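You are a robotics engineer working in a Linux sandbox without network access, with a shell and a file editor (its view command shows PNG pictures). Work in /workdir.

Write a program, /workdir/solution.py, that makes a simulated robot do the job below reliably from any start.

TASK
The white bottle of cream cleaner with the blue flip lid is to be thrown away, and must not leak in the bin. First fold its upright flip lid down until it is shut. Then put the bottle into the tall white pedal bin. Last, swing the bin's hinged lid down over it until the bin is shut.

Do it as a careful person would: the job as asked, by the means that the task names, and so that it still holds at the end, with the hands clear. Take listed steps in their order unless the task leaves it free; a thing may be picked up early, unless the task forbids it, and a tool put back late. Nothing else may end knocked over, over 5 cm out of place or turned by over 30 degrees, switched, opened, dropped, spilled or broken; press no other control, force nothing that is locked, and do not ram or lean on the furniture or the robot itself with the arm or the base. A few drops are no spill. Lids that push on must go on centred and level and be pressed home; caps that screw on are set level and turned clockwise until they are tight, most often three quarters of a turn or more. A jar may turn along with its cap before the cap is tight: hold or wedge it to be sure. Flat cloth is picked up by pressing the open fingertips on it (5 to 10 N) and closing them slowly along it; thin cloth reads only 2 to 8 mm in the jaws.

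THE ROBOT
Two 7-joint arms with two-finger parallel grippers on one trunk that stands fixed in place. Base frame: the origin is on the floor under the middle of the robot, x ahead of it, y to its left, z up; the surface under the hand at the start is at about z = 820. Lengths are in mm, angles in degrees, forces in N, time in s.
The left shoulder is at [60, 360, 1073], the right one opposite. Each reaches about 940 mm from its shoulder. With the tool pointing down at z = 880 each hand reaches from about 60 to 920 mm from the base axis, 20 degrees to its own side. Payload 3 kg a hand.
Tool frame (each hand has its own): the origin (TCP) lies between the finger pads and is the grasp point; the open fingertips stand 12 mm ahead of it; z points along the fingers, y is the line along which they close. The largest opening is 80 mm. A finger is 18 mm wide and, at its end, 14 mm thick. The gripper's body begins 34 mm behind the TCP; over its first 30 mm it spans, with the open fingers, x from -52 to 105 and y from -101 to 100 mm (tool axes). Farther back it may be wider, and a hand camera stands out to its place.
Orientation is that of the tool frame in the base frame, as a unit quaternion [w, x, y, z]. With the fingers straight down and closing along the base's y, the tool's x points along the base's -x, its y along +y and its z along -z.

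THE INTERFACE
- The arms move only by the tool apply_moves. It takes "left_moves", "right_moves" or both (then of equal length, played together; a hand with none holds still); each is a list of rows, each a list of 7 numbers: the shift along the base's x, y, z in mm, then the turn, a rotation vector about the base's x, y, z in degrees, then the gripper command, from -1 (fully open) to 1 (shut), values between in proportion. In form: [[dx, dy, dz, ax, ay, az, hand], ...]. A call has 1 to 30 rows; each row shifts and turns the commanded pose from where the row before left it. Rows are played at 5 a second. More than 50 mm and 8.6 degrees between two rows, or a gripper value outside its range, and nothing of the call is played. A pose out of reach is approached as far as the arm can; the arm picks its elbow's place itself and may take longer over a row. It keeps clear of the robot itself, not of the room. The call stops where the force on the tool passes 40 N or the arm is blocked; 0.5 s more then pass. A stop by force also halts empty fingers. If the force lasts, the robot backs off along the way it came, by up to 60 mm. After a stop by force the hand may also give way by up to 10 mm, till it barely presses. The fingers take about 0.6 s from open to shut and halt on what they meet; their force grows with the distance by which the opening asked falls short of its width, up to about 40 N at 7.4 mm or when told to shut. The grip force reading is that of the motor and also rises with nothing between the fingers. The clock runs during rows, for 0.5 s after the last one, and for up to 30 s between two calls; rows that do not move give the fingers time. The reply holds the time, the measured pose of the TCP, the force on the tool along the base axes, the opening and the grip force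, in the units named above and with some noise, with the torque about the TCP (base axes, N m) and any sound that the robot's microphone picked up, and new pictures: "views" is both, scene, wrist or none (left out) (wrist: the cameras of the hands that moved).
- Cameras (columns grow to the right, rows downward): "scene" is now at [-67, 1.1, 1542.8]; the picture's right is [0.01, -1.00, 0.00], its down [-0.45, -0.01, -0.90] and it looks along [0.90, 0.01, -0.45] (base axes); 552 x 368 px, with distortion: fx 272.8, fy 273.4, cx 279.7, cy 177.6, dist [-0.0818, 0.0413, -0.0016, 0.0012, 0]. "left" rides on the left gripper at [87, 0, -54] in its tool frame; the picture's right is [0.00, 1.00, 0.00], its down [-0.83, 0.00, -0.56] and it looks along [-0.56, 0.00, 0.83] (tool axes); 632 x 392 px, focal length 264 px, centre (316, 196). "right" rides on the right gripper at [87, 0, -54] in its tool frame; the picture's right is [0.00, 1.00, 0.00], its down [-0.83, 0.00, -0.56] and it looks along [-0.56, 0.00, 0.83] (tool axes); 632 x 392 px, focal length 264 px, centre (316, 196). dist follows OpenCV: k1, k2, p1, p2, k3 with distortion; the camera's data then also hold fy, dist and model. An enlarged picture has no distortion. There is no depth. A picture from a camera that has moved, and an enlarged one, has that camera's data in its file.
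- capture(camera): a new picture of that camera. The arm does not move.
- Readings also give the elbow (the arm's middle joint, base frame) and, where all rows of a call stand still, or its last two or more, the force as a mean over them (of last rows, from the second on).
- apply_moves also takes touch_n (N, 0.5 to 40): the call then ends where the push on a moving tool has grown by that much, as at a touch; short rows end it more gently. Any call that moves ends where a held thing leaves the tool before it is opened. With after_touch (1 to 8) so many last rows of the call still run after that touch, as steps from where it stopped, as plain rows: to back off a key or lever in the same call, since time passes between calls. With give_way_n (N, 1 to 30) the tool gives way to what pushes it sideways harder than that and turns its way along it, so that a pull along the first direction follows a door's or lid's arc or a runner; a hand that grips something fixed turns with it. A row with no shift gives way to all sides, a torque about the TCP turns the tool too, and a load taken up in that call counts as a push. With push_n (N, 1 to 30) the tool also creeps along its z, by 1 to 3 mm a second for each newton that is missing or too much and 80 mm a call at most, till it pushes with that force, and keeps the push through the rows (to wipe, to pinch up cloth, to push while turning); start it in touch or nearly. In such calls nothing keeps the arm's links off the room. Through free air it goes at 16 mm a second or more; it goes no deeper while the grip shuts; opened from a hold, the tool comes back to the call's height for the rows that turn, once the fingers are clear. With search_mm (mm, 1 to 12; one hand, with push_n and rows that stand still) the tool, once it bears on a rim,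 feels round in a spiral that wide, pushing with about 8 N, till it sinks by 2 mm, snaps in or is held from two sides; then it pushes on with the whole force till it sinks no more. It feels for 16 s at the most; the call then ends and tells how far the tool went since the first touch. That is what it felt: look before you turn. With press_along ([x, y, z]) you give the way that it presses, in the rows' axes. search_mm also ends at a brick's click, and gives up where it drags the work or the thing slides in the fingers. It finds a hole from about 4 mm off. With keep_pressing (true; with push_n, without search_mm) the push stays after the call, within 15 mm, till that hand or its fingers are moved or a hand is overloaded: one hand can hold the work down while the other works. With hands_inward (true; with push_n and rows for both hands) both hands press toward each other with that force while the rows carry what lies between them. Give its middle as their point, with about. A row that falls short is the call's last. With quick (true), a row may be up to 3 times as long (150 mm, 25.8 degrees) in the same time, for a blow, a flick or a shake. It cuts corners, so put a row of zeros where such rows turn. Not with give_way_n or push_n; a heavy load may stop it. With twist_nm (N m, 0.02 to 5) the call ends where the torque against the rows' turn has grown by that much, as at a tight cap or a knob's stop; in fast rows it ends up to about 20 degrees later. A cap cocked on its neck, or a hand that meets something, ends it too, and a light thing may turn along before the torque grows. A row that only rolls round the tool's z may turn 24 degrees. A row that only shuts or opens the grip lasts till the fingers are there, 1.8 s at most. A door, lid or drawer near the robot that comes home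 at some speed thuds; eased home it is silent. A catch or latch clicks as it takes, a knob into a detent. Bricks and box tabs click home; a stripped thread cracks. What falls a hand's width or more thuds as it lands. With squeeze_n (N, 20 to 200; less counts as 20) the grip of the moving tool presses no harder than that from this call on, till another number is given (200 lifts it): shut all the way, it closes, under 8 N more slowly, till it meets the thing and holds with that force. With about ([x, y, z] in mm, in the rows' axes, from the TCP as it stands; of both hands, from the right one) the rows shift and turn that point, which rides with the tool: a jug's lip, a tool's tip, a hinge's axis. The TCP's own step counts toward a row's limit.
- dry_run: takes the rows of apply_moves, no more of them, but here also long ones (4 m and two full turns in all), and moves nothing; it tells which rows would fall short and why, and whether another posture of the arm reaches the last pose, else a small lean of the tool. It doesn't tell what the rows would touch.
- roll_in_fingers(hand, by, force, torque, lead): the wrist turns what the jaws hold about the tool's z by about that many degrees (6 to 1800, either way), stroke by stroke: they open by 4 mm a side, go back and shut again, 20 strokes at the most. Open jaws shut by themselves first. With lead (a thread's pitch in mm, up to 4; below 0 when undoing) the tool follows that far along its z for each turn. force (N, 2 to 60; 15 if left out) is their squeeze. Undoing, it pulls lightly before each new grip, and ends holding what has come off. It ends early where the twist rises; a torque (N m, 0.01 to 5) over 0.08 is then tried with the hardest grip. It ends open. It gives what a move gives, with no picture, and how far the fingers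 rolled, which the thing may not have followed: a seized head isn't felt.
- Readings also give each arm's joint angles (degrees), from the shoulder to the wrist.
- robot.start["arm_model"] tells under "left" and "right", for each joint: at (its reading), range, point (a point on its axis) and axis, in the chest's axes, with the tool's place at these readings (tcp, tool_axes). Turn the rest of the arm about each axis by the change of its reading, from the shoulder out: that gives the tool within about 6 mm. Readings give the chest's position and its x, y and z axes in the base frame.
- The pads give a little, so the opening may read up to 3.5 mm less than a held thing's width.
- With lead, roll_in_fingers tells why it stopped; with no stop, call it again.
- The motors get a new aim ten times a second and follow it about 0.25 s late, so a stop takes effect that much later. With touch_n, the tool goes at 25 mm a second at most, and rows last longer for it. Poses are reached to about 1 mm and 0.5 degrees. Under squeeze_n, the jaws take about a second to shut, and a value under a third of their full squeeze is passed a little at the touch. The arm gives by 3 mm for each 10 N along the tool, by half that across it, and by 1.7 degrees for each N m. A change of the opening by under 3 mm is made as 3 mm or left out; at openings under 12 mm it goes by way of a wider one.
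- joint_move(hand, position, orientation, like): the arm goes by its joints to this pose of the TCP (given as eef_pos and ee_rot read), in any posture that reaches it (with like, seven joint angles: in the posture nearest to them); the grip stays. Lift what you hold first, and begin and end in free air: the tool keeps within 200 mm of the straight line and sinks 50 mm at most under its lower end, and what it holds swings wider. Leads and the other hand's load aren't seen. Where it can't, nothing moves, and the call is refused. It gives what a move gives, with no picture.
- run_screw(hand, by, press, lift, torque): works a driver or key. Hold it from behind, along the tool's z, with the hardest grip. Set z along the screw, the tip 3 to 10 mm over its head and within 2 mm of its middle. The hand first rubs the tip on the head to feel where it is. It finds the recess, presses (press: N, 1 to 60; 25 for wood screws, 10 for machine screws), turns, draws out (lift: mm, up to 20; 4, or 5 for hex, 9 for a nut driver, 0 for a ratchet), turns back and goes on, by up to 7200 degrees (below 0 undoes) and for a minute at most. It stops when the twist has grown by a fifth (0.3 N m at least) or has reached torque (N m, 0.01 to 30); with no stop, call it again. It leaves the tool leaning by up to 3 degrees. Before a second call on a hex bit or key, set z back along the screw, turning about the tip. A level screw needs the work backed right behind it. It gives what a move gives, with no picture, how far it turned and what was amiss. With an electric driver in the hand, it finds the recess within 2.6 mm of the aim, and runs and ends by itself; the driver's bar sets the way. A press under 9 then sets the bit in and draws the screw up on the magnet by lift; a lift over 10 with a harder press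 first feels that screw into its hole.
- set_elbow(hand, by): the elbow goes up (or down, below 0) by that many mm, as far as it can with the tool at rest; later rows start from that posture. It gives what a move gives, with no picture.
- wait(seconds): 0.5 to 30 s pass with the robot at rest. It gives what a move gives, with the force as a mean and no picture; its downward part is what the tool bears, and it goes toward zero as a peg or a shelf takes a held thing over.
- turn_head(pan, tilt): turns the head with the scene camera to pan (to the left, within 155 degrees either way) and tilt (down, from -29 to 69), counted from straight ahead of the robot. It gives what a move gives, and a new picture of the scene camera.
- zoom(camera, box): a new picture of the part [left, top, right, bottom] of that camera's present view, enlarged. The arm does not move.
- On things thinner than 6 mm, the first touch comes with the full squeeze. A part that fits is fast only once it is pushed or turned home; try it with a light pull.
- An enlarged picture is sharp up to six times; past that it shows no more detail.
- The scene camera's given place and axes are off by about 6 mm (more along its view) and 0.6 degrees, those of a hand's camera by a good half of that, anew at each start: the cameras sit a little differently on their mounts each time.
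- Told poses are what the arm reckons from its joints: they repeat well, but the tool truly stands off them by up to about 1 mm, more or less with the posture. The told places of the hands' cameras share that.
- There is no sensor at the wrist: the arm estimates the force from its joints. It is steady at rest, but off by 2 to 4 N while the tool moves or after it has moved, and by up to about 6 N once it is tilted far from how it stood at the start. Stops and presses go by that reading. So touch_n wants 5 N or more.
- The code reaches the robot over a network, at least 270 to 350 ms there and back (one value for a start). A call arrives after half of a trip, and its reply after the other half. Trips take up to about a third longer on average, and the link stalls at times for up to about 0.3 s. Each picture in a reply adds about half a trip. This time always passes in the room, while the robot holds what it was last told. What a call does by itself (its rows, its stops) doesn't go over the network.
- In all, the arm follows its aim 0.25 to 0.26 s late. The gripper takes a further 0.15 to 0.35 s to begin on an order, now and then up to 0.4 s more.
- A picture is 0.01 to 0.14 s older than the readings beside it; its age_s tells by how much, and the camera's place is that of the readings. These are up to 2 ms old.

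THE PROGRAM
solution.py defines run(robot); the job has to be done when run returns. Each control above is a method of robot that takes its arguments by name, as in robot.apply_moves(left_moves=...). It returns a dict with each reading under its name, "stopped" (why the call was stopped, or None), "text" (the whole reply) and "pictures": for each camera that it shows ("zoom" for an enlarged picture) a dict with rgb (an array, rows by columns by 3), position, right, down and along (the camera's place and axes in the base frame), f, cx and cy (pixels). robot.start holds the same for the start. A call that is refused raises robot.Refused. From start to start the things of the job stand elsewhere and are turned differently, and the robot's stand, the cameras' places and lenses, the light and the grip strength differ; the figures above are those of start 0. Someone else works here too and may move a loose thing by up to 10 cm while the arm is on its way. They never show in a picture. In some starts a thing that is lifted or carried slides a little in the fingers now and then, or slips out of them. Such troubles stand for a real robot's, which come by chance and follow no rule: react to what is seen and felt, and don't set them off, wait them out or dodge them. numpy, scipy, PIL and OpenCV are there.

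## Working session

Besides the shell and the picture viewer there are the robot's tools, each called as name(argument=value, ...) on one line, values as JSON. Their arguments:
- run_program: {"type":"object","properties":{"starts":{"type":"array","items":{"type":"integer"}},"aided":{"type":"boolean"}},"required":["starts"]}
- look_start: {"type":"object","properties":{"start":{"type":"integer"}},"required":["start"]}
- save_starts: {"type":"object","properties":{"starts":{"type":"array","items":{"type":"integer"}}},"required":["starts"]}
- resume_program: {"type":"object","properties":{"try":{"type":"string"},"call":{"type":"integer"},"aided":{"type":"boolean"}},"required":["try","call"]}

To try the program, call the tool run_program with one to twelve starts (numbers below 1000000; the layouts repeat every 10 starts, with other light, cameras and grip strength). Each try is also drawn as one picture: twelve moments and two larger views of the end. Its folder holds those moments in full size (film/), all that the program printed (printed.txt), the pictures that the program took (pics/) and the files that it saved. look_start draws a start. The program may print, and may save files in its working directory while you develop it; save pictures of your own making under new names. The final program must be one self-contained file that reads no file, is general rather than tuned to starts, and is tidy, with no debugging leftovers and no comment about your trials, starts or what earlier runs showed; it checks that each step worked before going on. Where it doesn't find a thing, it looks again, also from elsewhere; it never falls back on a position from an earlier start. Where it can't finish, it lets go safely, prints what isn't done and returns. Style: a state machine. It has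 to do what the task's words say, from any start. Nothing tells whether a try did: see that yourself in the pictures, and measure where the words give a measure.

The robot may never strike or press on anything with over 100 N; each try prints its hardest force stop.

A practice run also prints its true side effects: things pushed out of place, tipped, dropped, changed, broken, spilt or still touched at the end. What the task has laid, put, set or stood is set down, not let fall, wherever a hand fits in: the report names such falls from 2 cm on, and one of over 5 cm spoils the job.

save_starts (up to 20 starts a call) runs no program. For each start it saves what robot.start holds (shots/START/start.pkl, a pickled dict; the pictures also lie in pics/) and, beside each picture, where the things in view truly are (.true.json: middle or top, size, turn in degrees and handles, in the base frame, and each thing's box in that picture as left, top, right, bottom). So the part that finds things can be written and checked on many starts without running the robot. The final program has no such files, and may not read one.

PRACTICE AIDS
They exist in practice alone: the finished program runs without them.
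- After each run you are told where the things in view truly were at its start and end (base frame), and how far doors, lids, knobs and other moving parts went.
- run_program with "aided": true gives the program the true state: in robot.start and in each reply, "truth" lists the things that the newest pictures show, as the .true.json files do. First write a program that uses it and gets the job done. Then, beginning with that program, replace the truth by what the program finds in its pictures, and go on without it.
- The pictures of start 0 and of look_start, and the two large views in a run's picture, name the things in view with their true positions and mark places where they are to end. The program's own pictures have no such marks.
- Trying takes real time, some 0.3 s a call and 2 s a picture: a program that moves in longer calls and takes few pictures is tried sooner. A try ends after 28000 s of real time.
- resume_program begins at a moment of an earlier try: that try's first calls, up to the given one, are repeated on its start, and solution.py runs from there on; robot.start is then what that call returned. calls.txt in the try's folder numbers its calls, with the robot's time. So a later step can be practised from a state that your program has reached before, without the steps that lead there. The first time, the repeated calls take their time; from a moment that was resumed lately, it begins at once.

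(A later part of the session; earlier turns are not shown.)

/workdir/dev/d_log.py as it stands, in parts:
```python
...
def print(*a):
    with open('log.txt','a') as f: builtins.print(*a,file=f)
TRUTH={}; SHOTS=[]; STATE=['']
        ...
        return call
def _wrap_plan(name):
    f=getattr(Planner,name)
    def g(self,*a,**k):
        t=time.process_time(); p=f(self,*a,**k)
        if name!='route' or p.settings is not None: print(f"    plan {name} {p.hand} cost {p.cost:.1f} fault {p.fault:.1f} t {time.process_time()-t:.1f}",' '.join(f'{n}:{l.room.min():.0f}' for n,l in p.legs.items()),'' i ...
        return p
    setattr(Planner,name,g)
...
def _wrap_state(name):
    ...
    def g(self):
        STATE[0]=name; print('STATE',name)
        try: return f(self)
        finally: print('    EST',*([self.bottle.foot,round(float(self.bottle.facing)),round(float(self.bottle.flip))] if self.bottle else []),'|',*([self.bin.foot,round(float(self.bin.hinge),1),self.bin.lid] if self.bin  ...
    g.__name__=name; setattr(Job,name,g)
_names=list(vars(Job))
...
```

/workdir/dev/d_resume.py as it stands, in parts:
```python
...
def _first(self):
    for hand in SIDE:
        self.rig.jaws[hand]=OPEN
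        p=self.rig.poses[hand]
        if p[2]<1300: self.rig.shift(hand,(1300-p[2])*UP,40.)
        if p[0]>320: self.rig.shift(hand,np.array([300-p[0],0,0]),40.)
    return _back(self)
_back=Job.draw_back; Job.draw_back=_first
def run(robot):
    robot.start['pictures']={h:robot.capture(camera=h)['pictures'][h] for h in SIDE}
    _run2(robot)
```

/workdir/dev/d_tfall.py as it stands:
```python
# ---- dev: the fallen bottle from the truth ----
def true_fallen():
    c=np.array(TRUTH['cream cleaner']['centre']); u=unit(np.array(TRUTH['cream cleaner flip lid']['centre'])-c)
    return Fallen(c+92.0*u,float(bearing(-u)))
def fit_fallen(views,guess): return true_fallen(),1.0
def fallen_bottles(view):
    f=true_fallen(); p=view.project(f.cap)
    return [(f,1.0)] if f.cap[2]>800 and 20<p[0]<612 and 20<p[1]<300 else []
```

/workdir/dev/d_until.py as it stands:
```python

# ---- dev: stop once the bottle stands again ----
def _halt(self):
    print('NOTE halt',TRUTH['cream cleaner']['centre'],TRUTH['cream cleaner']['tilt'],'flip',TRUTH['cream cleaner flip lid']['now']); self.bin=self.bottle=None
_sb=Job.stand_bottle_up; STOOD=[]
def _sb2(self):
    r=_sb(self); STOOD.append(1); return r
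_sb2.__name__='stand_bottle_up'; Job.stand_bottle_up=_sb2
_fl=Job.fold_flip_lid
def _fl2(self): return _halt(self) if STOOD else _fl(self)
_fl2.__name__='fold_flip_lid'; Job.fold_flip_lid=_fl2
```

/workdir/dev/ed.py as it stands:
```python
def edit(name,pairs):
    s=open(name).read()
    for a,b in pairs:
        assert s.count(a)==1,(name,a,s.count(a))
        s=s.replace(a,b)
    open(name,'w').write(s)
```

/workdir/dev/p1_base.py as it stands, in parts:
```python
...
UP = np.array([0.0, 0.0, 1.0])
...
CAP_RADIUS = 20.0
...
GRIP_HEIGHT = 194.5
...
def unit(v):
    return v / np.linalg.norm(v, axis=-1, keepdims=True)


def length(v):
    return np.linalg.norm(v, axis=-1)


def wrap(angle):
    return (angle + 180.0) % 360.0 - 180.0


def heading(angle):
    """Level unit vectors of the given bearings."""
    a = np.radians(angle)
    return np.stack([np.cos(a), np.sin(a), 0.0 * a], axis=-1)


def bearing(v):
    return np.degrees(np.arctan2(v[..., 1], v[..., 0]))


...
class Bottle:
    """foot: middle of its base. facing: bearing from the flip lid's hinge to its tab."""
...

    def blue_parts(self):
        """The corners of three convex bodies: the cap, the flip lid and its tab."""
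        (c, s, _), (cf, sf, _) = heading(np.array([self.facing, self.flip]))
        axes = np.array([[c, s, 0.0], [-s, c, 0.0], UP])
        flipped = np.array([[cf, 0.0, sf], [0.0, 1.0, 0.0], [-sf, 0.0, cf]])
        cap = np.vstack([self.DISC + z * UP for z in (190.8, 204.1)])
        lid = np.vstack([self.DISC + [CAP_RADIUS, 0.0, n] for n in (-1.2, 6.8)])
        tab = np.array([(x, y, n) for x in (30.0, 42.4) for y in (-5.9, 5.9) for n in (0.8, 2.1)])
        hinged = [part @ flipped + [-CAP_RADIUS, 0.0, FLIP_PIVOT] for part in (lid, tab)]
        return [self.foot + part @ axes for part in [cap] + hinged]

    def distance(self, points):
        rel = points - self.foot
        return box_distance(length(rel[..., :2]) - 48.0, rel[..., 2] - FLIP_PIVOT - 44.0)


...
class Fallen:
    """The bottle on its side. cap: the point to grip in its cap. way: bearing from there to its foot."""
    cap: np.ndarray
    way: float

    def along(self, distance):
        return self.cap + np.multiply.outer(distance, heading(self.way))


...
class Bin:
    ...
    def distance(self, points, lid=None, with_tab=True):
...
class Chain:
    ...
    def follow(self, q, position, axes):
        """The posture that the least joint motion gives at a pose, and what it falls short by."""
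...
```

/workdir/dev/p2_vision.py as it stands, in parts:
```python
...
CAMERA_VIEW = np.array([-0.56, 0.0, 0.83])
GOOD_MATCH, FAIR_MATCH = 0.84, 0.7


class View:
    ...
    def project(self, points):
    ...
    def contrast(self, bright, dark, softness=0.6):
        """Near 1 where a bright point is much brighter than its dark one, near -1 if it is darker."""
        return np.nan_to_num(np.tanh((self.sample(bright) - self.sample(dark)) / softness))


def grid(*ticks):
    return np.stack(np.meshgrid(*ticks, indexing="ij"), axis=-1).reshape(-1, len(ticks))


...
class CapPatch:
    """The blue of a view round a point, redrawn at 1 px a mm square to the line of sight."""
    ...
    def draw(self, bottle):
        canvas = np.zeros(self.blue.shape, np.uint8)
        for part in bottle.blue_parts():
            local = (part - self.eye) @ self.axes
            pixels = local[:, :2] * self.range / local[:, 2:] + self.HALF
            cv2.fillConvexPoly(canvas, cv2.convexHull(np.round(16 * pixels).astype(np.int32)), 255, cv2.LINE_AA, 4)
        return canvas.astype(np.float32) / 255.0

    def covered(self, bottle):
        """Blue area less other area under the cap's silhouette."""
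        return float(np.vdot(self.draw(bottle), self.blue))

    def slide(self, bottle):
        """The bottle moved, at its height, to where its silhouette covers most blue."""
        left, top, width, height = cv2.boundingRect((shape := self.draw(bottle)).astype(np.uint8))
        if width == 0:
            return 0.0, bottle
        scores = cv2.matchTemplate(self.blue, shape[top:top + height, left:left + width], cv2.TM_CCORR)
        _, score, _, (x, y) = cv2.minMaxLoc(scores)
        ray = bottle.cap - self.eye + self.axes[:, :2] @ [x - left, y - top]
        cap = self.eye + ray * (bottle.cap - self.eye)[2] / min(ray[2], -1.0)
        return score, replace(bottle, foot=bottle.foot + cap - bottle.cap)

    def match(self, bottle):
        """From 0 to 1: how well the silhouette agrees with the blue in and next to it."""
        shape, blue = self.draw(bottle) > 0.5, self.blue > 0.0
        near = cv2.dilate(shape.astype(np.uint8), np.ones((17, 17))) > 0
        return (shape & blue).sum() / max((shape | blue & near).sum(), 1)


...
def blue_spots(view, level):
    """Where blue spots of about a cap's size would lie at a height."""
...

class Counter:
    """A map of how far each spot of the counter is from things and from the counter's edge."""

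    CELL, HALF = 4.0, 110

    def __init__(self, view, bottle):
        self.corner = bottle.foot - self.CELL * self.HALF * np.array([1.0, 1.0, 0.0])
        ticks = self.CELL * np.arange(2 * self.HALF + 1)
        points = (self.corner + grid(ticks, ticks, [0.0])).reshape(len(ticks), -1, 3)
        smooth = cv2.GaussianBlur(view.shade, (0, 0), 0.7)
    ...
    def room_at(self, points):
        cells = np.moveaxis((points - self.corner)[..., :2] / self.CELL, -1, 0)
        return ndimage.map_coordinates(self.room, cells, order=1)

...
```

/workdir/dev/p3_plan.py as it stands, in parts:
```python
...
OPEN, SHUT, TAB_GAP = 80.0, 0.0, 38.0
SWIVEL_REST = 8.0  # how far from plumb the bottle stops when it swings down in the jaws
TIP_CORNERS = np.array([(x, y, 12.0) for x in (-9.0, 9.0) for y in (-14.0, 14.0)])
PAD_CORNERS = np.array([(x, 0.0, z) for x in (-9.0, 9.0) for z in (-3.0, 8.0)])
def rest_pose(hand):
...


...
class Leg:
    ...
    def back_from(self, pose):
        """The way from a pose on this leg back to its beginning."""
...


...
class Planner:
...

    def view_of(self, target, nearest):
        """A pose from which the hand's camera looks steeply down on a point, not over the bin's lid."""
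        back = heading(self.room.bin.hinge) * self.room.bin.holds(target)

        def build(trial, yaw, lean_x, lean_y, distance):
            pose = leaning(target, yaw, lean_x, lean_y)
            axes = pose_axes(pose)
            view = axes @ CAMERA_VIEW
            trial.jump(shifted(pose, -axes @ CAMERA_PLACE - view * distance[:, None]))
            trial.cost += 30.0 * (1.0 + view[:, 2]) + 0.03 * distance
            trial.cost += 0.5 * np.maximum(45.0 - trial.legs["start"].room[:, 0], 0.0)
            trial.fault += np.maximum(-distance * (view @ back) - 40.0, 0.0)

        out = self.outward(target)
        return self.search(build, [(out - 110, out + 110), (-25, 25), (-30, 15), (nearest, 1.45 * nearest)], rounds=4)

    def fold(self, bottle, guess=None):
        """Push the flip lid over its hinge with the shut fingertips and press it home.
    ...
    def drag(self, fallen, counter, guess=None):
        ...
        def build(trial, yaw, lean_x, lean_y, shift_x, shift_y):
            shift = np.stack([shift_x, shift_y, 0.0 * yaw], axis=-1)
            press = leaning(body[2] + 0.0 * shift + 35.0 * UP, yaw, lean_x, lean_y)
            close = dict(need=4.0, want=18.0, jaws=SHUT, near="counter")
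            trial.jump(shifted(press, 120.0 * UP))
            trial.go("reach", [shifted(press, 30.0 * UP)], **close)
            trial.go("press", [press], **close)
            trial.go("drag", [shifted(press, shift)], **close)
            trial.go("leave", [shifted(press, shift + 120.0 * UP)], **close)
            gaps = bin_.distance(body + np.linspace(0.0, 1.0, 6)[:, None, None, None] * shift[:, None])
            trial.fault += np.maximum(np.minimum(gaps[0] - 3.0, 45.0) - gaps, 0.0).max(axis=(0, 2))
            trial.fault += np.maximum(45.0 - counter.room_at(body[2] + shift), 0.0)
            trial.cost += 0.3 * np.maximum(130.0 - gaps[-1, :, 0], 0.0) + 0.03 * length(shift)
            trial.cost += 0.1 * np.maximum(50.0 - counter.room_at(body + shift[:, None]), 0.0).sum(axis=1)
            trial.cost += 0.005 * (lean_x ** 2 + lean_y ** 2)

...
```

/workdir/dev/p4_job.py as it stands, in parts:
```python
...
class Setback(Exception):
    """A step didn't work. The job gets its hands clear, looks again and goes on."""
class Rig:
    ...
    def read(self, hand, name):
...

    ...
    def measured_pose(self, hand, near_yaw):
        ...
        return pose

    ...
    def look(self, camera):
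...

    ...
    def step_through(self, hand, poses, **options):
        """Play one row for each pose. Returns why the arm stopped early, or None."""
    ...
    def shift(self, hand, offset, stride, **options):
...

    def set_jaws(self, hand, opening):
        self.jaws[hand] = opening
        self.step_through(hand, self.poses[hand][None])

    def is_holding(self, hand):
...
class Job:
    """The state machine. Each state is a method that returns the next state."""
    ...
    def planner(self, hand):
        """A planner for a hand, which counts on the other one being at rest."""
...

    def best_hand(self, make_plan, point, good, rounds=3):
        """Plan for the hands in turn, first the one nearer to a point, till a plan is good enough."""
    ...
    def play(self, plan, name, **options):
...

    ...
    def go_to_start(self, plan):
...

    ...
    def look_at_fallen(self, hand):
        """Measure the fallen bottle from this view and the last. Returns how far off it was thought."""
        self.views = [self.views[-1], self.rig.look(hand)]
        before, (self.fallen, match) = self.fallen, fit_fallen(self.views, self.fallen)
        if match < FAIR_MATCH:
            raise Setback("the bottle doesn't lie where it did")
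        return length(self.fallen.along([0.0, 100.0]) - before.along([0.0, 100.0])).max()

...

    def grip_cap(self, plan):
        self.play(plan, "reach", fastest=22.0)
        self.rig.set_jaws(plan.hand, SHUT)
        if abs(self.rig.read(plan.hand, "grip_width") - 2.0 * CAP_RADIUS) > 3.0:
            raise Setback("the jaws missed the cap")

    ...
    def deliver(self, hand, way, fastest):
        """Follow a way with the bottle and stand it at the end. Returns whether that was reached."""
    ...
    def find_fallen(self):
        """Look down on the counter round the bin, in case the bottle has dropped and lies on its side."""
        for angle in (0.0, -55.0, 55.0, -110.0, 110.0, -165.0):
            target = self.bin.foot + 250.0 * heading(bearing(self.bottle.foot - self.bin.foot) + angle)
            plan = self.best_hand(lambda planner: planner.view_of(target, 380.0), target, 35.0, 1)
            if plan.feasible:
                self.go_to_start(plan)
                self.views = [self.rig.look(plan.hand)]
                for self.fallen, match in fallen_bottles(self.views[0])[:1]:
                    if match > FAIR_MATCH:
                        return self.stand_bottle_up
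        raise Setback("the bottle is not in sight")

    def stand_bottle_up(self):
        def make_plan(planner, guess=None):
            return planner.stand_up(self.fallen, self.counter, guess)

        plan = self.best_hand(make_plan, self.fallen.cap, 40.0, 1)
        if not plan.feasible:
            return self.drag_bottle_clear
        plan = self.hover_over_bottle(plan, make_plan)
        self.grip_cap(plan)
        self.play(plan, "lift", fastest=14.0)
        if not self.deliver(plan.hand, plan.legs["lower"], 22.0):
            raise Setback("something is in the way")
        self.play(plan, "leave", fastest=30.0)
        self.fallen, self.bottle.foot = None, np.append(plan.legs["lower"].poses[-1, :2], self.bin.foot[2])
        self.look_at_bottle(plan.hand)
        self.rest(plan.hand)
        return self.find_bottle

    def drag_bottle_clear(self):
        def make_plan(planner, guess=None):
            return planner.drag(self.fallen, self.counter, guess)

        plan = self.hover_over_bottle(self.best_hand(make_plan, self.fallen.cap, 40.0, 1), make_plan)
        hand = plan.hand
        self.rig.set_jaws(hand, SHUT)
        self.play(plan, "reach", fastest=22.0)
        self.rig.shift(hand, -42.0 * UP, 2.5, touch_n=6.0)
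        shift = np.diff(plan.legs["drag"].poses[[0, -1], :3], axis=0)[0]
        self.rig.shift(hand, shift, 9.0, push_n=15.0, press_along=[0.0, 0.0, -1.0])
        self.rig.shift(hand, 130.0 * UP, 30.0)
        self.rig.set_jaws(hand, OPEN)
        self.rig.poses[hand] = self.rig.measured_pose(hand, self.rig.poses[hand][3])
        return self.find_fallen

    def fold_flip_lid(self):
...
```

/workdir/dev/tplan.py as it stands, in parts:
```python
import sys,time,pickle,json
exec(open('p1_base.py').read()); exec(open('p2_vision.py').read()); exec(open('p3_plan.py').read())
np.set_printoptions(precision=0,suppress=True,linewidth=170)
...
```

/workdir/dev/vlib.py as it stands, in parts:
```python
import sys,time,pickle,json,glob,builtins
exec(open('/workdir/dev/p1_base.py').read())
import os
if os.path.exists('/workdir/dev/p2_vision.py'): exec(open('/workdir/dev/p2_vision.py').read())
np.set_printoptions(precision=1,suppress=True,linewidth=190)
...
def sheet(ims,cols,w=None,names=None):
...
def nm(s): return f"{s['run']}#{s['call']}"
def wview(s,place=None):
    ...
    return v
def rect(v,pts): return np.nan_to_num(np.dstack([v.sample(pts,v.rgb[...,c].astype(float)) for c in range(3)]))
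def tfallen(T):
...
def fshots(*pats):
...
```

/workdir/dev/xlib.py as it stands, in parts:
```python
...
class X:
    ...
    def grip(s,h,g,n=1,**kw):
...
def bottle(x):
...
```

View /workdir/m.png

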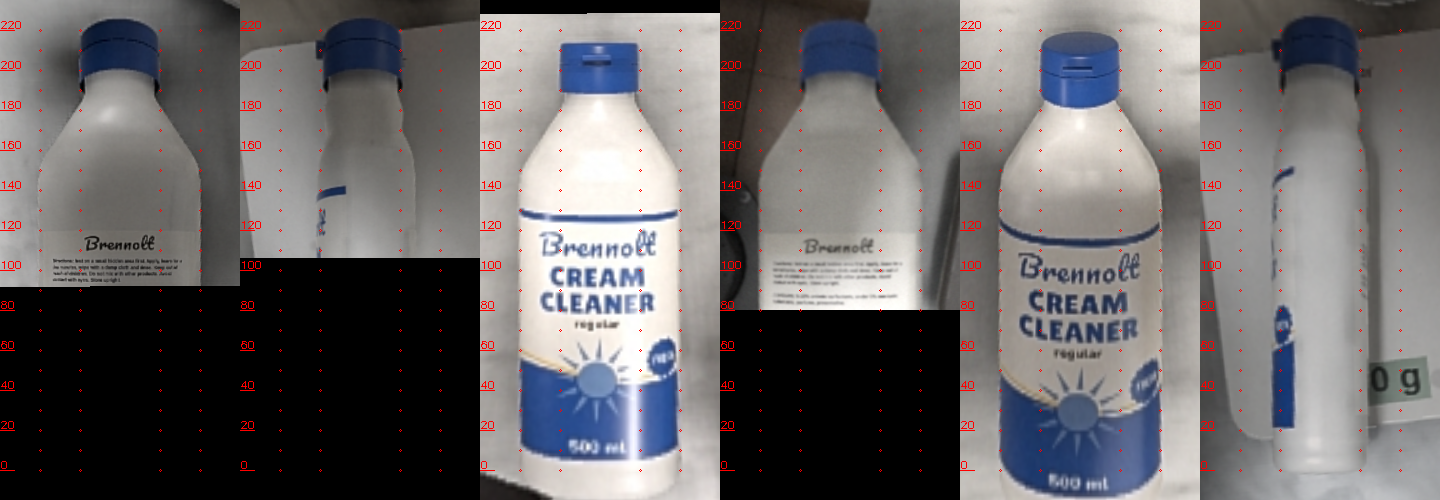

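```bash
cd /workdir/dev; cat ed.py; cat > /tmp/ed1.py <<'E'
import sys; sys.path.insert(0,'/workdir/dev')
from ed import edit
edit('p1_base.py',[
('''    def blue_parts(self):
        """The corners of three convex bodies''','''    def moved(self, offset):
        return replace(self, foot=self.foot + offset)

    def blue_parts(self):
        """The corners of three convex bodies'''),
('''    """The bottle on its side. cap: the point to grip in its cap. way: bearing from there to its foot."""
    cap: np.ndarray
    way: float

    def along(self, distance):
        return self.cap + np.multiply.outer(distance, heading(self.way))
''','''    """The bottle on its side. cap: the point to grip. way: bearing from there to its foot.

    roll: how far its front, where the flip lid's tab is, has rolled away from facing up.
    """
    cap: np.ndarray
    way: float
    roll: float
    flip: float

    @property
    def axes(self):
        return np.array([UP, heading(self.way + 90.0), -heading(self.way)])

    @property
    def axis_height(self):
        return 40.0 if self.roll % 180.0 else 23.0

    def along(self, distance):
        return self.cap + np.multiply.outer(distance, heading(self.way))

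    def moved(self, offset):
        return replace(self, cap=self.cap + offset)

    def blue_parts(self):
        return [self.cap + part @ self.axes for part in Bottle(-GRIP_HEIGHT * UP, self.roll, self.flip).blue_parts()]

    def edges(self, eye):
        """Points on the long edges of the body as seen from an eye, and the way across each."""
        heights = np.arange(6.0, 186.0, 5.0)
        middles = self.along(GRIP_HEIGHT - heights)
        aside = unit(np.cross(heading(self.way), middles - eye))
        front, side = (aside @ (heading(self.roll + angle) @ self.axes) for angle in (0.0, 90.0))
        half = np.hypot(front * np.interp(heights, [160.0, 175.0], [22.5, 18.0]),
                        side * np.interp(heights, [145.0, 155.0, 186.0], [40.0, 37.0, 17.0]))
        return np.vstack([middles + k * half[:, None] * aside for k in (1, -1)]), np.vstack([aside, aside])
''')])
edit('p2_vision.py',[
('''        return score, replace(bottle, foot=bottle.foot + cap - bottle.cap)
''','''        return score, bottle.moved(cap - bottle.cap)
'''),
('''class Counter:
''','''def body_outline(view, fallen):
    """How well the long edges of a fallen bottle show, from about 0 to 1."""
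    points, aside = fallen.edges(view.position)
    across, along = (abs(view.contrast(points + 2.0 * way, points - 2.0 * way, 0.12))
                     for way in (aside, heading(fallen.way)))
    return (across - along).mean()


def fit_fallen(views, guess, ground):
    """The fallen bottle that best explains the views near a guess, and the match in the last of them.

    The guess agrees with the first view. Unless the others tell otherwise, it lies on the ground.
    """
    patches = [CapPatch(view, guess.cap) for view in views]
    ray = guess.cap - views[0].position

    def score(fallen):
        raised = fallen.cap[2] - ground - fallen.axis_height
        return (sum(patch.covered(fallen) + OUTLINE_WEIGHT * body_outline(view, fallen)
                    for patch, view in zip(patches, views)) - min(abs(raised), 8.0) * 3.0 - 20.0 * max(-raised, 0.0))

    def fallen_of(x, y, rise, way, flip):
        cap = guess.cap + [x, y, 0.0] + ray / ray[2] * rise * (len(views) > 1)
        return Fallen(cap, way, guess.roll, float(np.clip(flip, 0.0, 150.0)) * (guess.flip > 0.0))

    start = max(([0.0, 0.0, rise, guess.way, guess.flip] for rise in np.arange(-20.0, 90.0, 3.0)),
                key=lambda settings: score(fallen_of(*settings)))
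    fit = optimize.minimize(
        lambda settings: -score(fallen_of(*settings)), start, method="Nelder-Mead",
        options=dict(initial_simplex=start + np.vstack([np.zeros(5), np.diag([2.0, 2.0, 4.0, 2.0, 12.0])]),
                     xatol=0.3, fatol=1.0, maxfev=300))
    fallen = fallen_of(*fit.x)
    return fallen, CapPatch(views[-1], fallen.cap).match(fallen)


def fallen_bottles(view, ground):
    """(bottle, match) for each blue spot taken as the cap of a bottle lying on the ground, the best first."""
    def best(shapes, count):
        slid = [patch.slide(shape.moved(ray / ray[2] * (ground + shape.axis_height - spot[2]))) for shape in shapes]
        slid.sort(key=lambda pair: -pair[0] - OUTLINE_WEIGHT * body_outline(view, pair[1]))
        return [fallen for _, fallen in slid[:count]]

    fits = []
    for spot in blue_spots(view, ground + 30.0):
        patch, ray = CapPatch(view, spot), spot - view.position
        shut = best([Fallen(spot, way, roll, 0.0) for way in np.arange(0.0, 360.0, 3.0) for roll in (0.0, 90.0)], 4)
        shapes = [Fallen(spot, fallen.way + turned, roll, flip) for fallen in shut for turned in (-3.0, 0.0, 3.0)
                  for roll in (0.0, 90.0, 180.0, 270.0) for flip in (0.0, 50.0, 100.0, 150.0)]
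        fits.append(fit_fallen([view], best(shapes, 1)[0], ground))
    return sorted(fits, key=lambda fit: -fit[1] - body_outline(view, fit[0]))


class Counter:
'''),
('''GOOD_MATCH, FAIR_MATCH = 0.84, 0.7
''','''GOOD_MATCH, FAIR_MATCH = 0.84, 0.7
OUTLINE_WEIGHT = 500.0  # what a clear outline of the bottle's body counts for, in square mm of blue
''')])
E
python3 /tmp/ed1.py
cat > e27.py <<'E'
exec(open('/workdir/dev/vlib.py').read())
S=fshots(*sys.argv[1:]); prev=None
for s in S:
    v=wview(s); cap,way=tfallen(s['truth']); p=v.project(cap); vis=0<p[0]<632 and 0<p[1]<392
    t=time.time(); F=fallen_bottles(v,820.)
    out=f"{nm(s)[:16]:16} {s['state'][:5]} {'vis' if vis else '---'} z{cap[2]:.0f} fl{s['truth']['cream cleaner flip lid']['now']:.0f} {time.time()-t:.1f}s |"
    for f,m in F[:3]: out+=f" d{f.cap-cap} w{wrap(f.way-way):.0f} r{f.roll:.0f} f{f.flip:.0f} m{m:.2f} o{body_outline(v,f):.2f};"
    print(out)
    if prev and prev[0]['run']==s['run'] and s['state']!='find_fallen' and prev[0]['state']=='find_fallen' and prev[2]:
        f,m=fit_fallen([prev[1],v],prev[2][0][0],820.); print(f"      TWO d{f.cap-cap} w{wrap(f.way-way):.1f} r{f.roll:.0f} f{f.flip:.0f} m{m:.2f} o{body_outline(v,f):.2f}")
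    prev=(s,v,F)
E
python3 e27.py '03[0-4]' | sed 's/  */ /g'
```

```text
def edit(name,pairs):
    s=open(name).read()
    for a,b in pairs:
        assert s.count(a)==1,(name,a,s.count(a))
        s=s.replace(a,b)
    open(name,'w').write(s)
030_start219#21 find_ vis z862 fl-0 0.3s | d[ 33.3 18.5 -19. ] w-70 r180 f0 m0.44 o0.05;
030_start219#24 find_ --- z862 fl-0 0.3s | d[ 7.5 540.6 -2. ] w39 r90 f56 m0.12 o0.25;
030_start219#27 find_ vis z862 fl-0 0.3s | d[ 13.7 13.2 -19. ] w0 r0 f150 m0.83 o0.53;
030_start219#29 drag_ vis z862 fl-0 0.3s | d[ 24.1 23.6 -19. ] w-128 r0 f0 m0.63 o0.39;
 TWO d[12.6 8.7 -9.3] w0.3 r0 f146 m0.63 o0.15
030_start219#37 find_ vis z843 fl0 0.3s | d[10.3 6.4 0. ] w0 r0 f150 m0.73 o0.59;
030_start219#39 drag_ vis z843 fl0 0.3s | d[10.3 7.2 0. ] w1 r0 f150 m0.65 o0.48;
 TWO d[10.2 6.3 -0. ] w0.3 r0 f150 m0.65 o0.49
030_start219#47 find_ vis z843 fl0 0.3s | d[9.2 5.2 0. ] w0 r0 f150 m0.82 o0.52;
030_start219#49 stand vis z843 fl0 0.3s | d[9.5 5.2 0. ] w1 r0 f150 m0.77 o0.21;
 TWO d[ 9.2 5.5 -0.5] w0.1 r0 f150 m0.77 o0.22
030_start219#78 find_ vis z843 fl0 0.3s | d[9.5 3.3 0. ] w-1 r0 f150 m0.71 o0.58;
030_start219#80 stand vis z843 fl0 0.3s | d[9.2 4.8 0. ] w0 r0 f150 m0.80 o0.17;
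 TWO d[8.9 4. 0. ] w-1.2 r0 f150 m0.80 o0.17
032_start212#22 find_ vis z877 fl0 0.6s | d[ 72.5 5.1 -17. ] w4 r90 f0 m0.20 o0.51; d[-89.7 55.7 -34. ] w-68 r180 f0 m0.26 o0.06;
032_start212#25 find_ --- z877 fl0 0.0s |
032_start212#28 find_ vis z877 fl0 0.6s | d[ 33.4 -0.5 -34. ] w-4 r0 f150 m0.70 o0.39; d[-143.3 47. -34. ] w-119 r0 f0 m0.41 o0.17;
032_start212#30 stand vis z877 fl0 0.3s | d[ 34.7 0.7 -34. ] w-165 r180 f150 m0.78 o0.13;
 TWO d[ 26.4 -0.8 -25.2] w-4.7 r0 f150 m0.70 o0.09
033_start220#33 find_ vis z843 fl0 0.6s | d[0.1 1.1 0. ] w-0 r0 f0 m0.79 o0.57; d[ 49.5 -140. 17. ] w-170 r90 f150 m0.54 o0.09;
033_start220#35 stand vis z843 fl0 0.3s | d[-4. 8.3 0. ] w-0 r0 f150 m0.81 o0.26;
 TWO d[0.1 1.1 0. ] w0.0 r0 f0 m0.62 o0.22
033_start220#43 stand vis z843 fl0 0.3s | d[-4.5 9.3 0. ] w1 r0 f146 m0.84 o0.32;
033_start220#70 find_ vis z843 fl0 0.9s | d[ 0.8 -0.2 0. ] w1 r0 f0 m0.92 o0.56; d[ 44.9 -144.2 17. ] w-176 r90 f150 m0.67 o0.17; d[ 80.1 -124.8 17. ] w164 r270 f150 m0.64 o0.09;
033_start220#72 stand vis z843 fl0 0.6s | d[ 0. -1.4 0. ] w1 r0 f0 m0.94 o0.53; d[ 78.7 -161.8 0. ] w124 r0 f73 m0.68 o0.24;
 TWO d[ 0.8 -0.6 0. ] w0.5 r0 f0 m0.94 o0.54
033_start220#80 stand vis z843 fl0 0.9s | d[-0.4 -2.1 0. ] w0 r0 f0 m0.92 o0.56; d[ 68.5 -143.9 17. ] w23 r90 f150 m0.65 o0.10; d[ 69.3 -145.2 17. ] w22 r90 f150 m0.66 o0.07;
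033_start220#107 find_ vis z843 fl0 0.6s | d[ 0.9 -0.6 0. ] w1 r0 f0 m0.97 o0.55; d[ 61.1 -146.2 17. ] w156 r270 f150 m0.49 o0.14;
033_start220#109 stand vis z843 fl0 0.6s | d[-0.2 -1.3 0. ] w1 r0 f0 m0.94 o0.55; d[ 60.8 -167.3 0. ] w124 r0 f64 m0.64 o0.15;
 TWO d[ 0.9 -0.8 -0. ] w0.5 r0 f0 m0.94 o0.56
033_start220#118 stand vis z843 fl0 0.9s | d[-0.5 -1.3 0. ] w0 r0 f0 m0.97 o0.59; d[ 29. -157.1 17. ] w-25 r270 f150 m0.63 o0.19; d[ 27. -150.7 17. ] w-161 r90 f150 m0.61 o0.09;
033_start220#144 find_ vis z843 fl0 0.3s | d[ 1.1 -0.2 0. ] w0 r180 f0 m0.99 o0.07;
033_start220#146 stand vis z843 fl0 0.6s | d[ 0.2 -0.7 0. ] w1 r0 f0 m0.97 o0.56; d[ 76.8 -160. 0. ] w35 r180 f95 m0.67 o0.10;
 TWO d[ 0.8 -0.2 -0. ] w0.5 r180 f0 m0.95 o0.57
033_start220#178 find_ vis z843 fl0 0.3s | d[ 1.6 -0.6 0. ] w-1 r180 f0 m0.98 o0.09;
033_start220#180 stand vis z843 fl0 0.6s | d[ 0.8 -0.9 0. ] w0 r0 f0 m0.97 o0.58; d[ 62.1 -169.8 0. ] w132 r0 f75 m0.65 o0.19;
 TWO d[ 1.3 -0.7 0.1] w0.2 r180 f0 m0.95 o0.59
033_start220#212 find_ vis z843 fl0 0.3s | d[ 2.7 -0.5 0. ] w6 r0 f0 m0.87 o0.03;
033_start220#215 find_ vis z843 fl0 0.3s | d[ 5.5 -4.8 0. ] w3 r180 f0 m0.94 o0.17;
033_start220#217 find_ --- z843 fl0 0.0s |
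033_start220#219 find_ --- z843 fl0 0.0s |
033_start220#221 find_ --- z843 fl0 0.3s | d[ 180.5 1072.4 0. ] w-162 r180 f101 m0.66 o0.34;
033_start220#223 find_ --- z843 fl0 0.3s | d[ 233.9 1032.7 0. ] w109 r180 f150 m0.62 o0.41;
033_start220#249 find_ vis z843 fl0 0.3s | d[ 2.1 -0.1 0. ] w1 r180 f0 m0.98 o0.05;
033_start220#251 stand vis z843 fl0 0.6s | d[ 0.7 -1.5 0. ] w-0 r0 f0 m0.96 o0.58; d[ 31. -177.9 0. ] w-130 r0 f63 m0.62 o0.12;
 TWO d[ 1.2 -0.9 0. ] w-0.5 r180 f0 m0.93 o0.59
033_start220#259 stand vis z843 fl0 1.3s | d[ 0.3 -1.4 0. ] w-0 r0 f0 m0.97 o0.51; d[-0.1 -1. 0. ] w-0 r0 f0 m0.98 o0.49; d[ 64.5 -133.4 17. ] w176 r270 f0 m0.76 o0.18;
033_start220#284 find_ --- z843 fl0 0.0s |
033_start220#287 find_ --- z843 fl0 0.3s | d[-16.3 38.7 17. ] w129 r270 f0 m0.17 o0.11;
033_start220#289 find_ --- z843 fl0 0.3s | d[ 107.2 -154.9 0. ] w178 r180 f150 m0.21 o0.29;
033_start220#291 find_ --- z843 fl0 0.0s |
033_start220#293 find_ vis z843 fl0 0.3s | d[ 236.2 1086. 17. ] w64 r270 f150 m0.56 o0.12;
033_start220#296 stand vis z843 fl0 0.6s | d[ 1. -0.2 0. ] w0 r0 f0 m0.95 o0.49; d[ 70.6 -146.4 17. ] w-34 r270 f99 m0.63 o0.44;
 TWO d[ 154.5 1078.3 89.7] w63.3 r270 f101 m0.00 o0.00
033_start220#304 stand vis z843 fl0 1.2s | d[ 0.1 -0.6 0. ] w0 r0 f0 m0.97 o0.55; d[ 0.1 -0.8 0. ] w-0 r0 f0 m0.96 o0.55; d[ 100. -115.5 17. ] w162 r270 f150 m0.58 o0.09;
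034_start39#26 find_ vis z842 fl-0 0.3s | d[ 16.4 102.9 0.9] w15 r0 f36 m0.00 o0.21;
034_start39#28 stand vis z842 fl-0 0.6s | d[-1.5 9.3 0.9] w0 r0 f150 m0.83 o0.41; d[352. 317. 0.9] w-17 r0 f47 m0.47 o0.14;
 TWO d[ 16.5 108.4 0.6] w13.7 r0 f142 m0.00 o0.24
```

```bash
cd /workdir/dev; cat > /tmp/ed1.py <<'E'
import sys; sys.path.insert(0,'/workdir/dev')
from ed import edit
edit('p1_base.py',[
('''    def blue_parts(self):
        """The corners of three convex bodies: the cap, the flip lid and its tab."""
''','''    def top_parts(self, eye):
        """(corners, is blue) of convex bodies: cap, flip lid, tab and, if it hides them from the eye, the neck."""
'''),
('''        return [self.foot + part @ axes for part in [cap] + hinged]
''','''        parts = [(self.foot + part @ axes, True) for part in [cap] + hinged]
        if (eye - self.foot)[2] < 189.0:
            neck = np.vstack([0.9 * self.DISC + 190.0 * UP, self.DISC * [1.15, 2.0, 0.0] + 150.0 * UP])
            parts.append((self.foot + neck @ axes, False))
        return parts
'''),
('''    def blue_parts(self):
        return [self.cap + part @ self.axes for part in Bottle(-GRIP_HEIGHT * UP, self.roll, self.flip).blue_parts()]
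''','''    def top_parts(self, eye):
        parts = Bottle(-GRIP_HEIGHT * UP, self.roll, self.flip).top_parts(self.axes @ (eye - self.cap))
        return [(self.cap + corners @ self.axes, is_blue) for corners, is_blue in parts]
''')])
edit('p2_vision.py',[
('''        for part in bottle.blue_parts():
            local = (part - self.eye) @ self.axes
            pixels = local[:, :2] * self.range / local[:, 2:] + self.HALF
            cv2.fillConvexPoly(canvas, cv2.convexHull(np.round(16 * pixels).astype(np.int32)), 255, cv2.LINE_AA, 4)
''','''        for corners, is_blue in bottle.top_parts(self.eye):
            local = (corners - self.eye) @ self.axes
            pixels = np.round(16 * (local[:, :2] * self.range / local[:, 2:] + self.HALF)).astype(np.int32)
            cv2.fillConvexPoly(canvas, cv2.convexHull(pixels), 255 * is_blue, cv2.LINE_AA, 4)
''')])
E
python3 /tmp/ed1.py; grep -n blue_parts *.py | cut -c1-80
cat > e27.py <<'E'
exec(open('/workdir/dev/vlib.py').read())
S=fshots(*sys.argv[1:]); prev=None; ims=[]; names=[]
def show(s,v,f,cap,tag):
    P=CapPatch(v,cap); t=np.arange(-80,81.); pts=(cap+grid(t,t)[:,::-1]@P.axes[:,:2].T).reshape(161,161,3)
    im=np.ascontiguousarray(rect(v,pts)).astype('u1'); im=cv2.resize(im,None,fx=1.5,fy=1.5)
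    if f:
        m=cv2.resize(P.draw(f),None,fx=1.5,fy=1.5)>.5; im[m^ndimage.binary_erosion(m)]=(255,0,0)
    ims.append(im); names.append(nm(s).replace('_start','/')+tag)
for s in S:
    v=wview(s); cap,way=tfallen(s['truth']); p=v.project(cap); vis=0<p[0]<632 and 0<p[1]<392
    t=time.time(); F=fallen_bottles(v,820.)
    out=f"{nm(s).replace('_start','/')} {s['state'][:1]} {'vis' if vis else '---'} z{cap[2]:.0f} fl{s['truth']['cream cleaner flip lid']['now']:.0f} |"
    ok=False
    for k,(f,m) in enumerate(F[:2]):
        good=length((f.cap-cap)[:2])<4+abs((f.cap-cap)[2])*1.5 and abs(wrap(f.way-way))<8
        if k==0: ok=good and m>.8
        if k==0 or m>.7: out+=f" d{f.cap-cap} w{wrap(f.way-way):.0f} r{f.roll:.0f} f{f.flip:.0f} m{m:.2f} o{body_outline(v,f):.2f};"
    if (vis and not ok) or (not vis and F and F[0][1]>.7): print(out); show(s,v,F[0][0] if F else None,cap if vis else F[0][0].cap,'')
    if prev and prev[0]['run']==s['run'] and s['state']!='find_fallen' and prev[0]['state']=='find_fallen' and prev[2]:
        f,m=fit_fallen([prev[1],v],prev[2][0][0],820.); print(f"   TWO {nm(s).replace('_start','/')} z{cap[2]:.0f} d{f.cap-cap} w{wrap(f.way-way):.1f} r{f.roll:.0f} f{f.flip:.0f} m{m:.2f} o{body_outline(v,f):.2f}")
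        if m<.8 or length(f.cap-cap)>3: show(s,v,f,cap,' TWO')
    prev=(s,v,F)
sheet(ims,6,None,names)
E
python3 e27.py '03[0-4]' | sed 's/  */ /g'
```

```text
 TWO 030/219#29 z862 d[ 3.4 5.4 -11.1] w0.1 r0 f0 m0.81 o0.17
 TWO 030/219#39 z843 d[1.6 1.5 0. ] w-0.0 r0 f0 m0.89 o0.53
 TWO 030/219#49 z843 d[ 0.6 1. -0. ] w-0.1 r0 f0 m0.90 o0.20
 TWO 030/219#80 z843 d[ 0.4 0.2 -0.1] w-0.9 r0 f0 m0.91 o0.15
032/212#22 f vis z877 fl0 | d[ 23.1 3.5 -17. ] w1 r270 f0 m0.75 o0.58;
 TWO 032/212#30 z877 d[ 5.6 -0.5 -8.8] w-0.1 r270 f0 m0.88 o0.18
 TWO 033/220#35 z843 d[ 0.4 -0.5 0.3] w0.3 r0 f0 m0.88 o0.29
 TWO 033/220#72 z843 d[ 0.8 -0.6 0. ] w0.5 r0 f0 m0.94 o0.54
 TWO 033/220#109 z843 d[ 0.9 -0.8 -0. ] w0.5 r0 f0 m0.94 o0.56
 TWO 033/220#146 z843 d[ 0.8 -0.2 -0. ] w0.5 r180 f0 m0.95 o0.57
 TWO 033/220#180 z843 d[ 1.3 -0.7 0.1] w0.2 r180 f0 m0.95 o0.59
033/220#215 f vis z843 fl0 | d[ 5.5 -4.8 0. ] w3 r180 f0 m0.94 o0.17;
 TWO 033/220#251 z843 d[ 1.2 -0.9 0. ] w-0.5 r180 f0 m0.93 o0.59
033/220#293 f vis z843 fl0 | d[ 236.2 1086. 17. ] w64 r270 f150 m0.56 o0.12;
 TWO 033/220#296 z843 d[ 154.5 1078.3 89.7] w63.3 r270 f101 m0.00 o0.00
 TWO 034/39#28 z842 d[ 0. 0.6 -1.2] w0.3 r180 f0 m0.92 o0.32
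```

View /workdir/m.png

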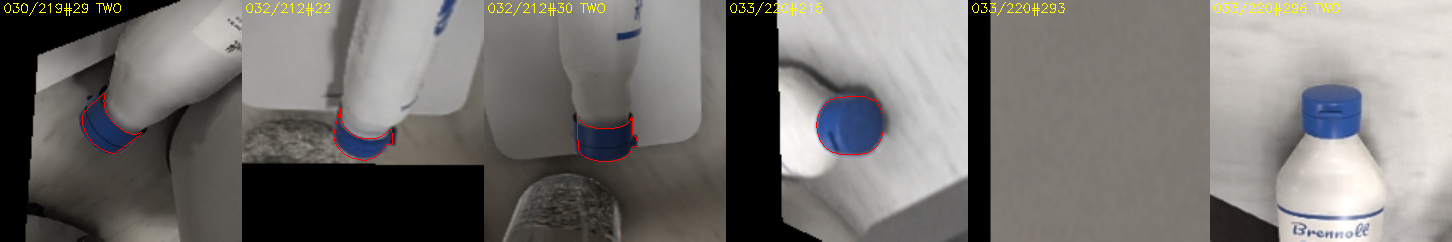

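```bash
cd /workdir/dev; cat > /tmp/ed1.py <<'E'
import sys; sys.path.insert(0,'/workdir/dev')
from ed import edit
edit('p3_plan.py',[
('''    def view_of(self, target, nearest):
        """A pose from which the hand's camera looks steeply down on a point, not over the bin's lid."""
''','''    def view_of(self, target, nearest, unlike=None):
        """A pose from which the hand's camera looks steeply down on a point, past the bin and its lid.

        unlike: an earlier place of the camera, from whose line of sight this one should differ.
        """
'''),
('''            trial.fault += np.maximum(-distance * (view @ back) - 40.0, 0.0)
''','''            trial.fault += np.maximum(-distance * (view @ back) - 40.0, 0.0)
            sight = target - np.linspace(0.2, 1.0, 9)[:, None, None] * view * distance[:, None]
            trial.cost += np.maximum(30.0 - self.room.bin.distance(sight).min(axis=0), 0.0)
            if unlike is not None:
                trial.cost += 80.0 * np.maximum(0.6 - length(view - unit(target - unlike)), 0.0)
'''),
('''            trial.cost += 0.1 * np.maximum(50.0 - counter.room_at(body + shift[:, None]), 0.0).sum(axis=1)
''','''            room = counter.room_at(body + shift[:, None])
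            trial.cost += 0.1 * np.maximum([110.0, 80.0, 50.0, 50.0, 50.0] - room, 0.0).sum(axis=1)
'''),
('''SWIVEL_REST = 8.0  # how far from plumb the bottle stops when it swings down in the jaws
''','''FULL_SQUEEZE, SWIVEL_SQUEEZE = 200.0, 24.0
SWIVEL_REST = 8.0  # how far from plumb the bottle stops when it swings down in the jaws
''')])
edit('p4_job.py',[
('''    def set_jaws(self, hand, opening):
        self.jaws[hand] = opening
        self.step_through(hand, self.poses[hand][None])
''','''    def set_jaws(self, hand, opening, squeeze=FULL_SQUEEZE):
        self.jaws[hand] = opening
        self.step_through(hand, self.poses[hand][None], squeeze_n=squeeze)
'''),
('''        """Measure the fallen bottle from this view and the last. Returns how far off it was thought."""
        self.views = [self.views[-1], self.rig.look(hand)]
        before, (self.fallen, match) = self.fallen, fit_fallen(self.views, self.fallen)
''','''        """Measure the fallen bottle from this view and the earlier ones. Returns how far off it was thought."""
        self.views.append(self.rig.look(hand))
        before, (self.fallen, match) = self.fallen, fit_fallen(self.views, self.fallen, self.bin.foot[2])
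'''),
('''    def grip_cap(self, plan):
        self.play(plan, "reach", fastest=22.0)
        self.rig.set_jaws(plan.hand, SHUT)
        if abs(self.rig.read(plan.hand, "grip_width") - 2.0 * CAP_RADIUS) > 3.0:
''','''    def grip_cap(self, hand, squeeze=FULL_SQUEEZE):
        self.rig.set_jaws(hand, SHUT, squeeze)
        if abs(self.rig.read(hand, "grip_width") - 2.0 * CAP_RADIUS) > 3.0:
'''),
('''        for angle in (0.0, -55.0, 55.0, -110.0, 110.0, -165.0):
            target = self.bin.foot + 250.0 * heading(bearing(self.bottle.foot - self.bin.foot) + angle)
            plan = self.best_hand(lambda planner: planner.view_of(target, 380.0), target, 35.0, 1)
            if plan.feasible:
                self.go_to_start(plan)
                self.views = [self.rig.look(plan.hand)]
                for self.fallen, match in fallen_bottles(self.views[0])[:1]:
                    if match > FAIR_MATCH:
                        return self.stand_bottle_up
        raise Setback("the bottle is not in sight")
''','''        last = self.fallen.cap if self.fallen else self.bottle.foot
        ring = self.bin.foot + 250.0 * heading(bearing(last - self.bin.foot) + np.array([0, -55, 55, -110, 110, 180]))
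        for target in np.insert(ring, 1, last, axis=0):
            plan = self.best_hand(lambda planner: planner.view_of(target, 380.0), target, 35.0, 1)
            if plan.feasible:
                self.go_to_start(plan)
                self.views = [self.rig.look(plan.hand)]
                fits = [fallen for fallen, match in fallen_bottles(self.views[0], self.bin.foot[2])
                        if match > GOOD_MATCH or match > FAIR_MATCH and body_outline(self.views[0], fallen) > 0.45]
                if fits:
                    self.fallen = fits[0]
                    return self.measure_fallen
        raise Setback("the bottle is not in sight")

    def measure_fallen(self):
        """A look from another side tells how high the cap lies."""
        cap, eye = self.fallen.cap, self.views[0].position
        plan = self.best_hand(lambda planner: planner.view_of(cap, 270.0, unlike=eye), cap, 35.0, 1)
        self.go_to_start(plan)
        self.look_at_fallen(plan.hand)
        return self.stand_bottle_up
'''),
('''        self.grip_cap(plan)
        self.play(plan, "lift", fastest=14.0)
        if not self.deliver''','''        if self.rig.follow(plan.hand, plan.legs["reach"], 22.0, touch_n=10.0):
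            self.rig.follow(plan.hand, plan.legs["reach"].back_from(self.rig.poses[plan.hand]))
            return self.drag_bottle_clear
        self.grip_cap(plan.hand, SWIVEL_SQUEEZE)
        self.play(plan, "lift", fastest=14.0)
        if not self.deliver'''),
('''        self.grip_cap(plan)
        self.play(plan, "lift")
''','''        self.play(plan, "reach", fastest=22.0)
        self.grip_cap(hand)
        self.play(plan, "lift")
'''),
('''        self.grip_cap(plan)
        if not self.deliver(plan.hand, way, 48.0):''','''        self.play(plan, "reach", fastest=22.0)
        self.grip_cap(plan.hand)
        if not self.deliver(plan.hand, way, 48.0):'''),
('''        self.rig.poses[hand] = self.rig.measured_pose(hand, self.rig.poses[hand][3])
        return self.find_fallen''','''        self.rig.poses[hand] = self.rig.measured_pose(hand, self.rig.poses[hand][3])
        self.fallen = self.fallen.moved(shift)
        return self.find_fallen''')])
edit('d_log.py',[
('''| ',*''' if False else '''if self.bin else []))
''','''if self.bin else []),*(['FALLEN',self.fallen.cap,round(float(self.fallen.way)),self.fallen.roll,round(float(self.fallen.flip))] if self.fallen else []))
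'''),
('''def _wrap_plan(name):''','''def true_fallen():
    c=np.array(TRUTH['cream cleaner']['centre']); u=unit(np.array(TRUTH['cream cleaner flip lid']['centre'])-c)
    return c+92.0*u,float(bearing(-u))
_laf=Job.look_at_fallen
def _laf2(self,hand):
    try: return _laf(self,hand)
    finally:
        if 'cream cleaner flip lid' in TRUTH: c,w=true_fallen(); print('NOTE fallen err',self.fallen.cap-c,'z %.0f way %.1f roll'%(c[2],wrap(self.fallen.way-w)),self.fallen.roll,'flip %.0f'%self.fallen.flip,TRUTH['cream cleaner flip lid']['now'])
Job.look_at_fallen=_laf2
def _wrap_plan(name):''')])
edit('d_resume.py',[
('''        if p[0]>320: self.rig.shift(hand,np.array([300-p[0],0,0]),40.)
    return _back(self)
''','''        if p[0]>320: self.rig.shift(hand,np.array([300-p[0],0,0]),40.)
        p=self.rig.poses[hand]; n=int(length((rest_pose(hand)-p)[3:])/7+length((rest_pose(hand)-p)[:3])/45)+1
        self.rig.step_through(hand,np.linspace(p,rest_pose(hand),n+1)[1:])
    return _back(self)
''')])
E
python3 /tmp/ed1.py; ./mk.sh p1_base.py p2_vision.py p3_plan.py p4_job.py d_log.py d_resume.py d_until.py; cat mk.sh; head -5 /workdir/runs/033_start220/calls.txt | cut -c1-200; grep -n "^ *2[5-9]\|^ *3[0-2]" /workdir/runs/029_start220/calls.txt | cut -c1-120
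```

```text
#!/bin/bash
cd /workdir/dev; cat "$@" > /workdir/solution.py
1 1.8 s apply_moves
2 4.8 s apply_moves
3 5.1 s capture
4 5.6 s zoom
5 10.2 s apply_moves
25:25 67.7 s apply_moves
26:26 69.3 s apply_moves
27:27 70.9 s apply_moves
28:28 71.2 s capture
29:29 76.0 s apply_moves
30:30 76.2 s capture
31:31 76.8 s zoom
32:32 82.6 s apply_moves
```

resume_program(try="029_start220", call=29, aided=true)

```text
start 220: the program ran to its end; ended at 160 s after 51 calls; force stops 0; side effects: none; picture: runs/035_start220/film.png
truly, at the start (base frame, mm): cream cleaner flip lid middle [629.0, -266.0, 1046.0], turned to 100.0 degrees (shut 0.0, open 150.0); cream cleaner middle [621.0, -292.0, 923.0], turned -17.0 degrees; pedal bin middle [684.0, 177.0, 992.0], turned 5.0 degrees; pedal bin lid middle [671.0, 324.0, 1294.0], turned to 94.0 degrees (shut 0.0, open 94.0)
truly, at the end (base frame, mm): cream cleaner flip lid middle [671.0, -217.0, 1030.0], turned to -0.0 degrees (shut 0.0, open 150.0); cream cleaner middle [671.0, -217.0, 923.0], turned 38.0 degrees; pedal bin middle [684.0, 177.0, 992.0], turned 5.0 degrees; pedal bin lid middle [671.0, 324.0, 1294.0], turned to 94.0 degrees (shut 0.0, open 94.0)
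truly, parts that move: cream cleaner flip lid turns from 0 (shut) to 150 (open) degrees: 100 at the start, 0 to 100 on the way, -0 at the end; pedal bin lid turns from 0 (shut) to 94 (open) degrees: 94 at the start, 94 to 94 on the way, 94 at the end; pedal turns from 0 (shut) to 6 (open) degrees: -0 at the start, -0 to -0 on the way, -0 at the end; kitchen scale tare button slides from 0 (shut) to 2 (open) mm: -0 at the start, -0 to -0 on the way, -0 at the end; right double base unit door turns from 0 (shut) to 82 (open) degrees: 0 at the start, 0 to 0 on the way, 0 at the end; top drawer of the left unit slides from 0 (shut) to 635 (open) mm: 0 at the start, 0 to 0 on the way, 0 at the end
```

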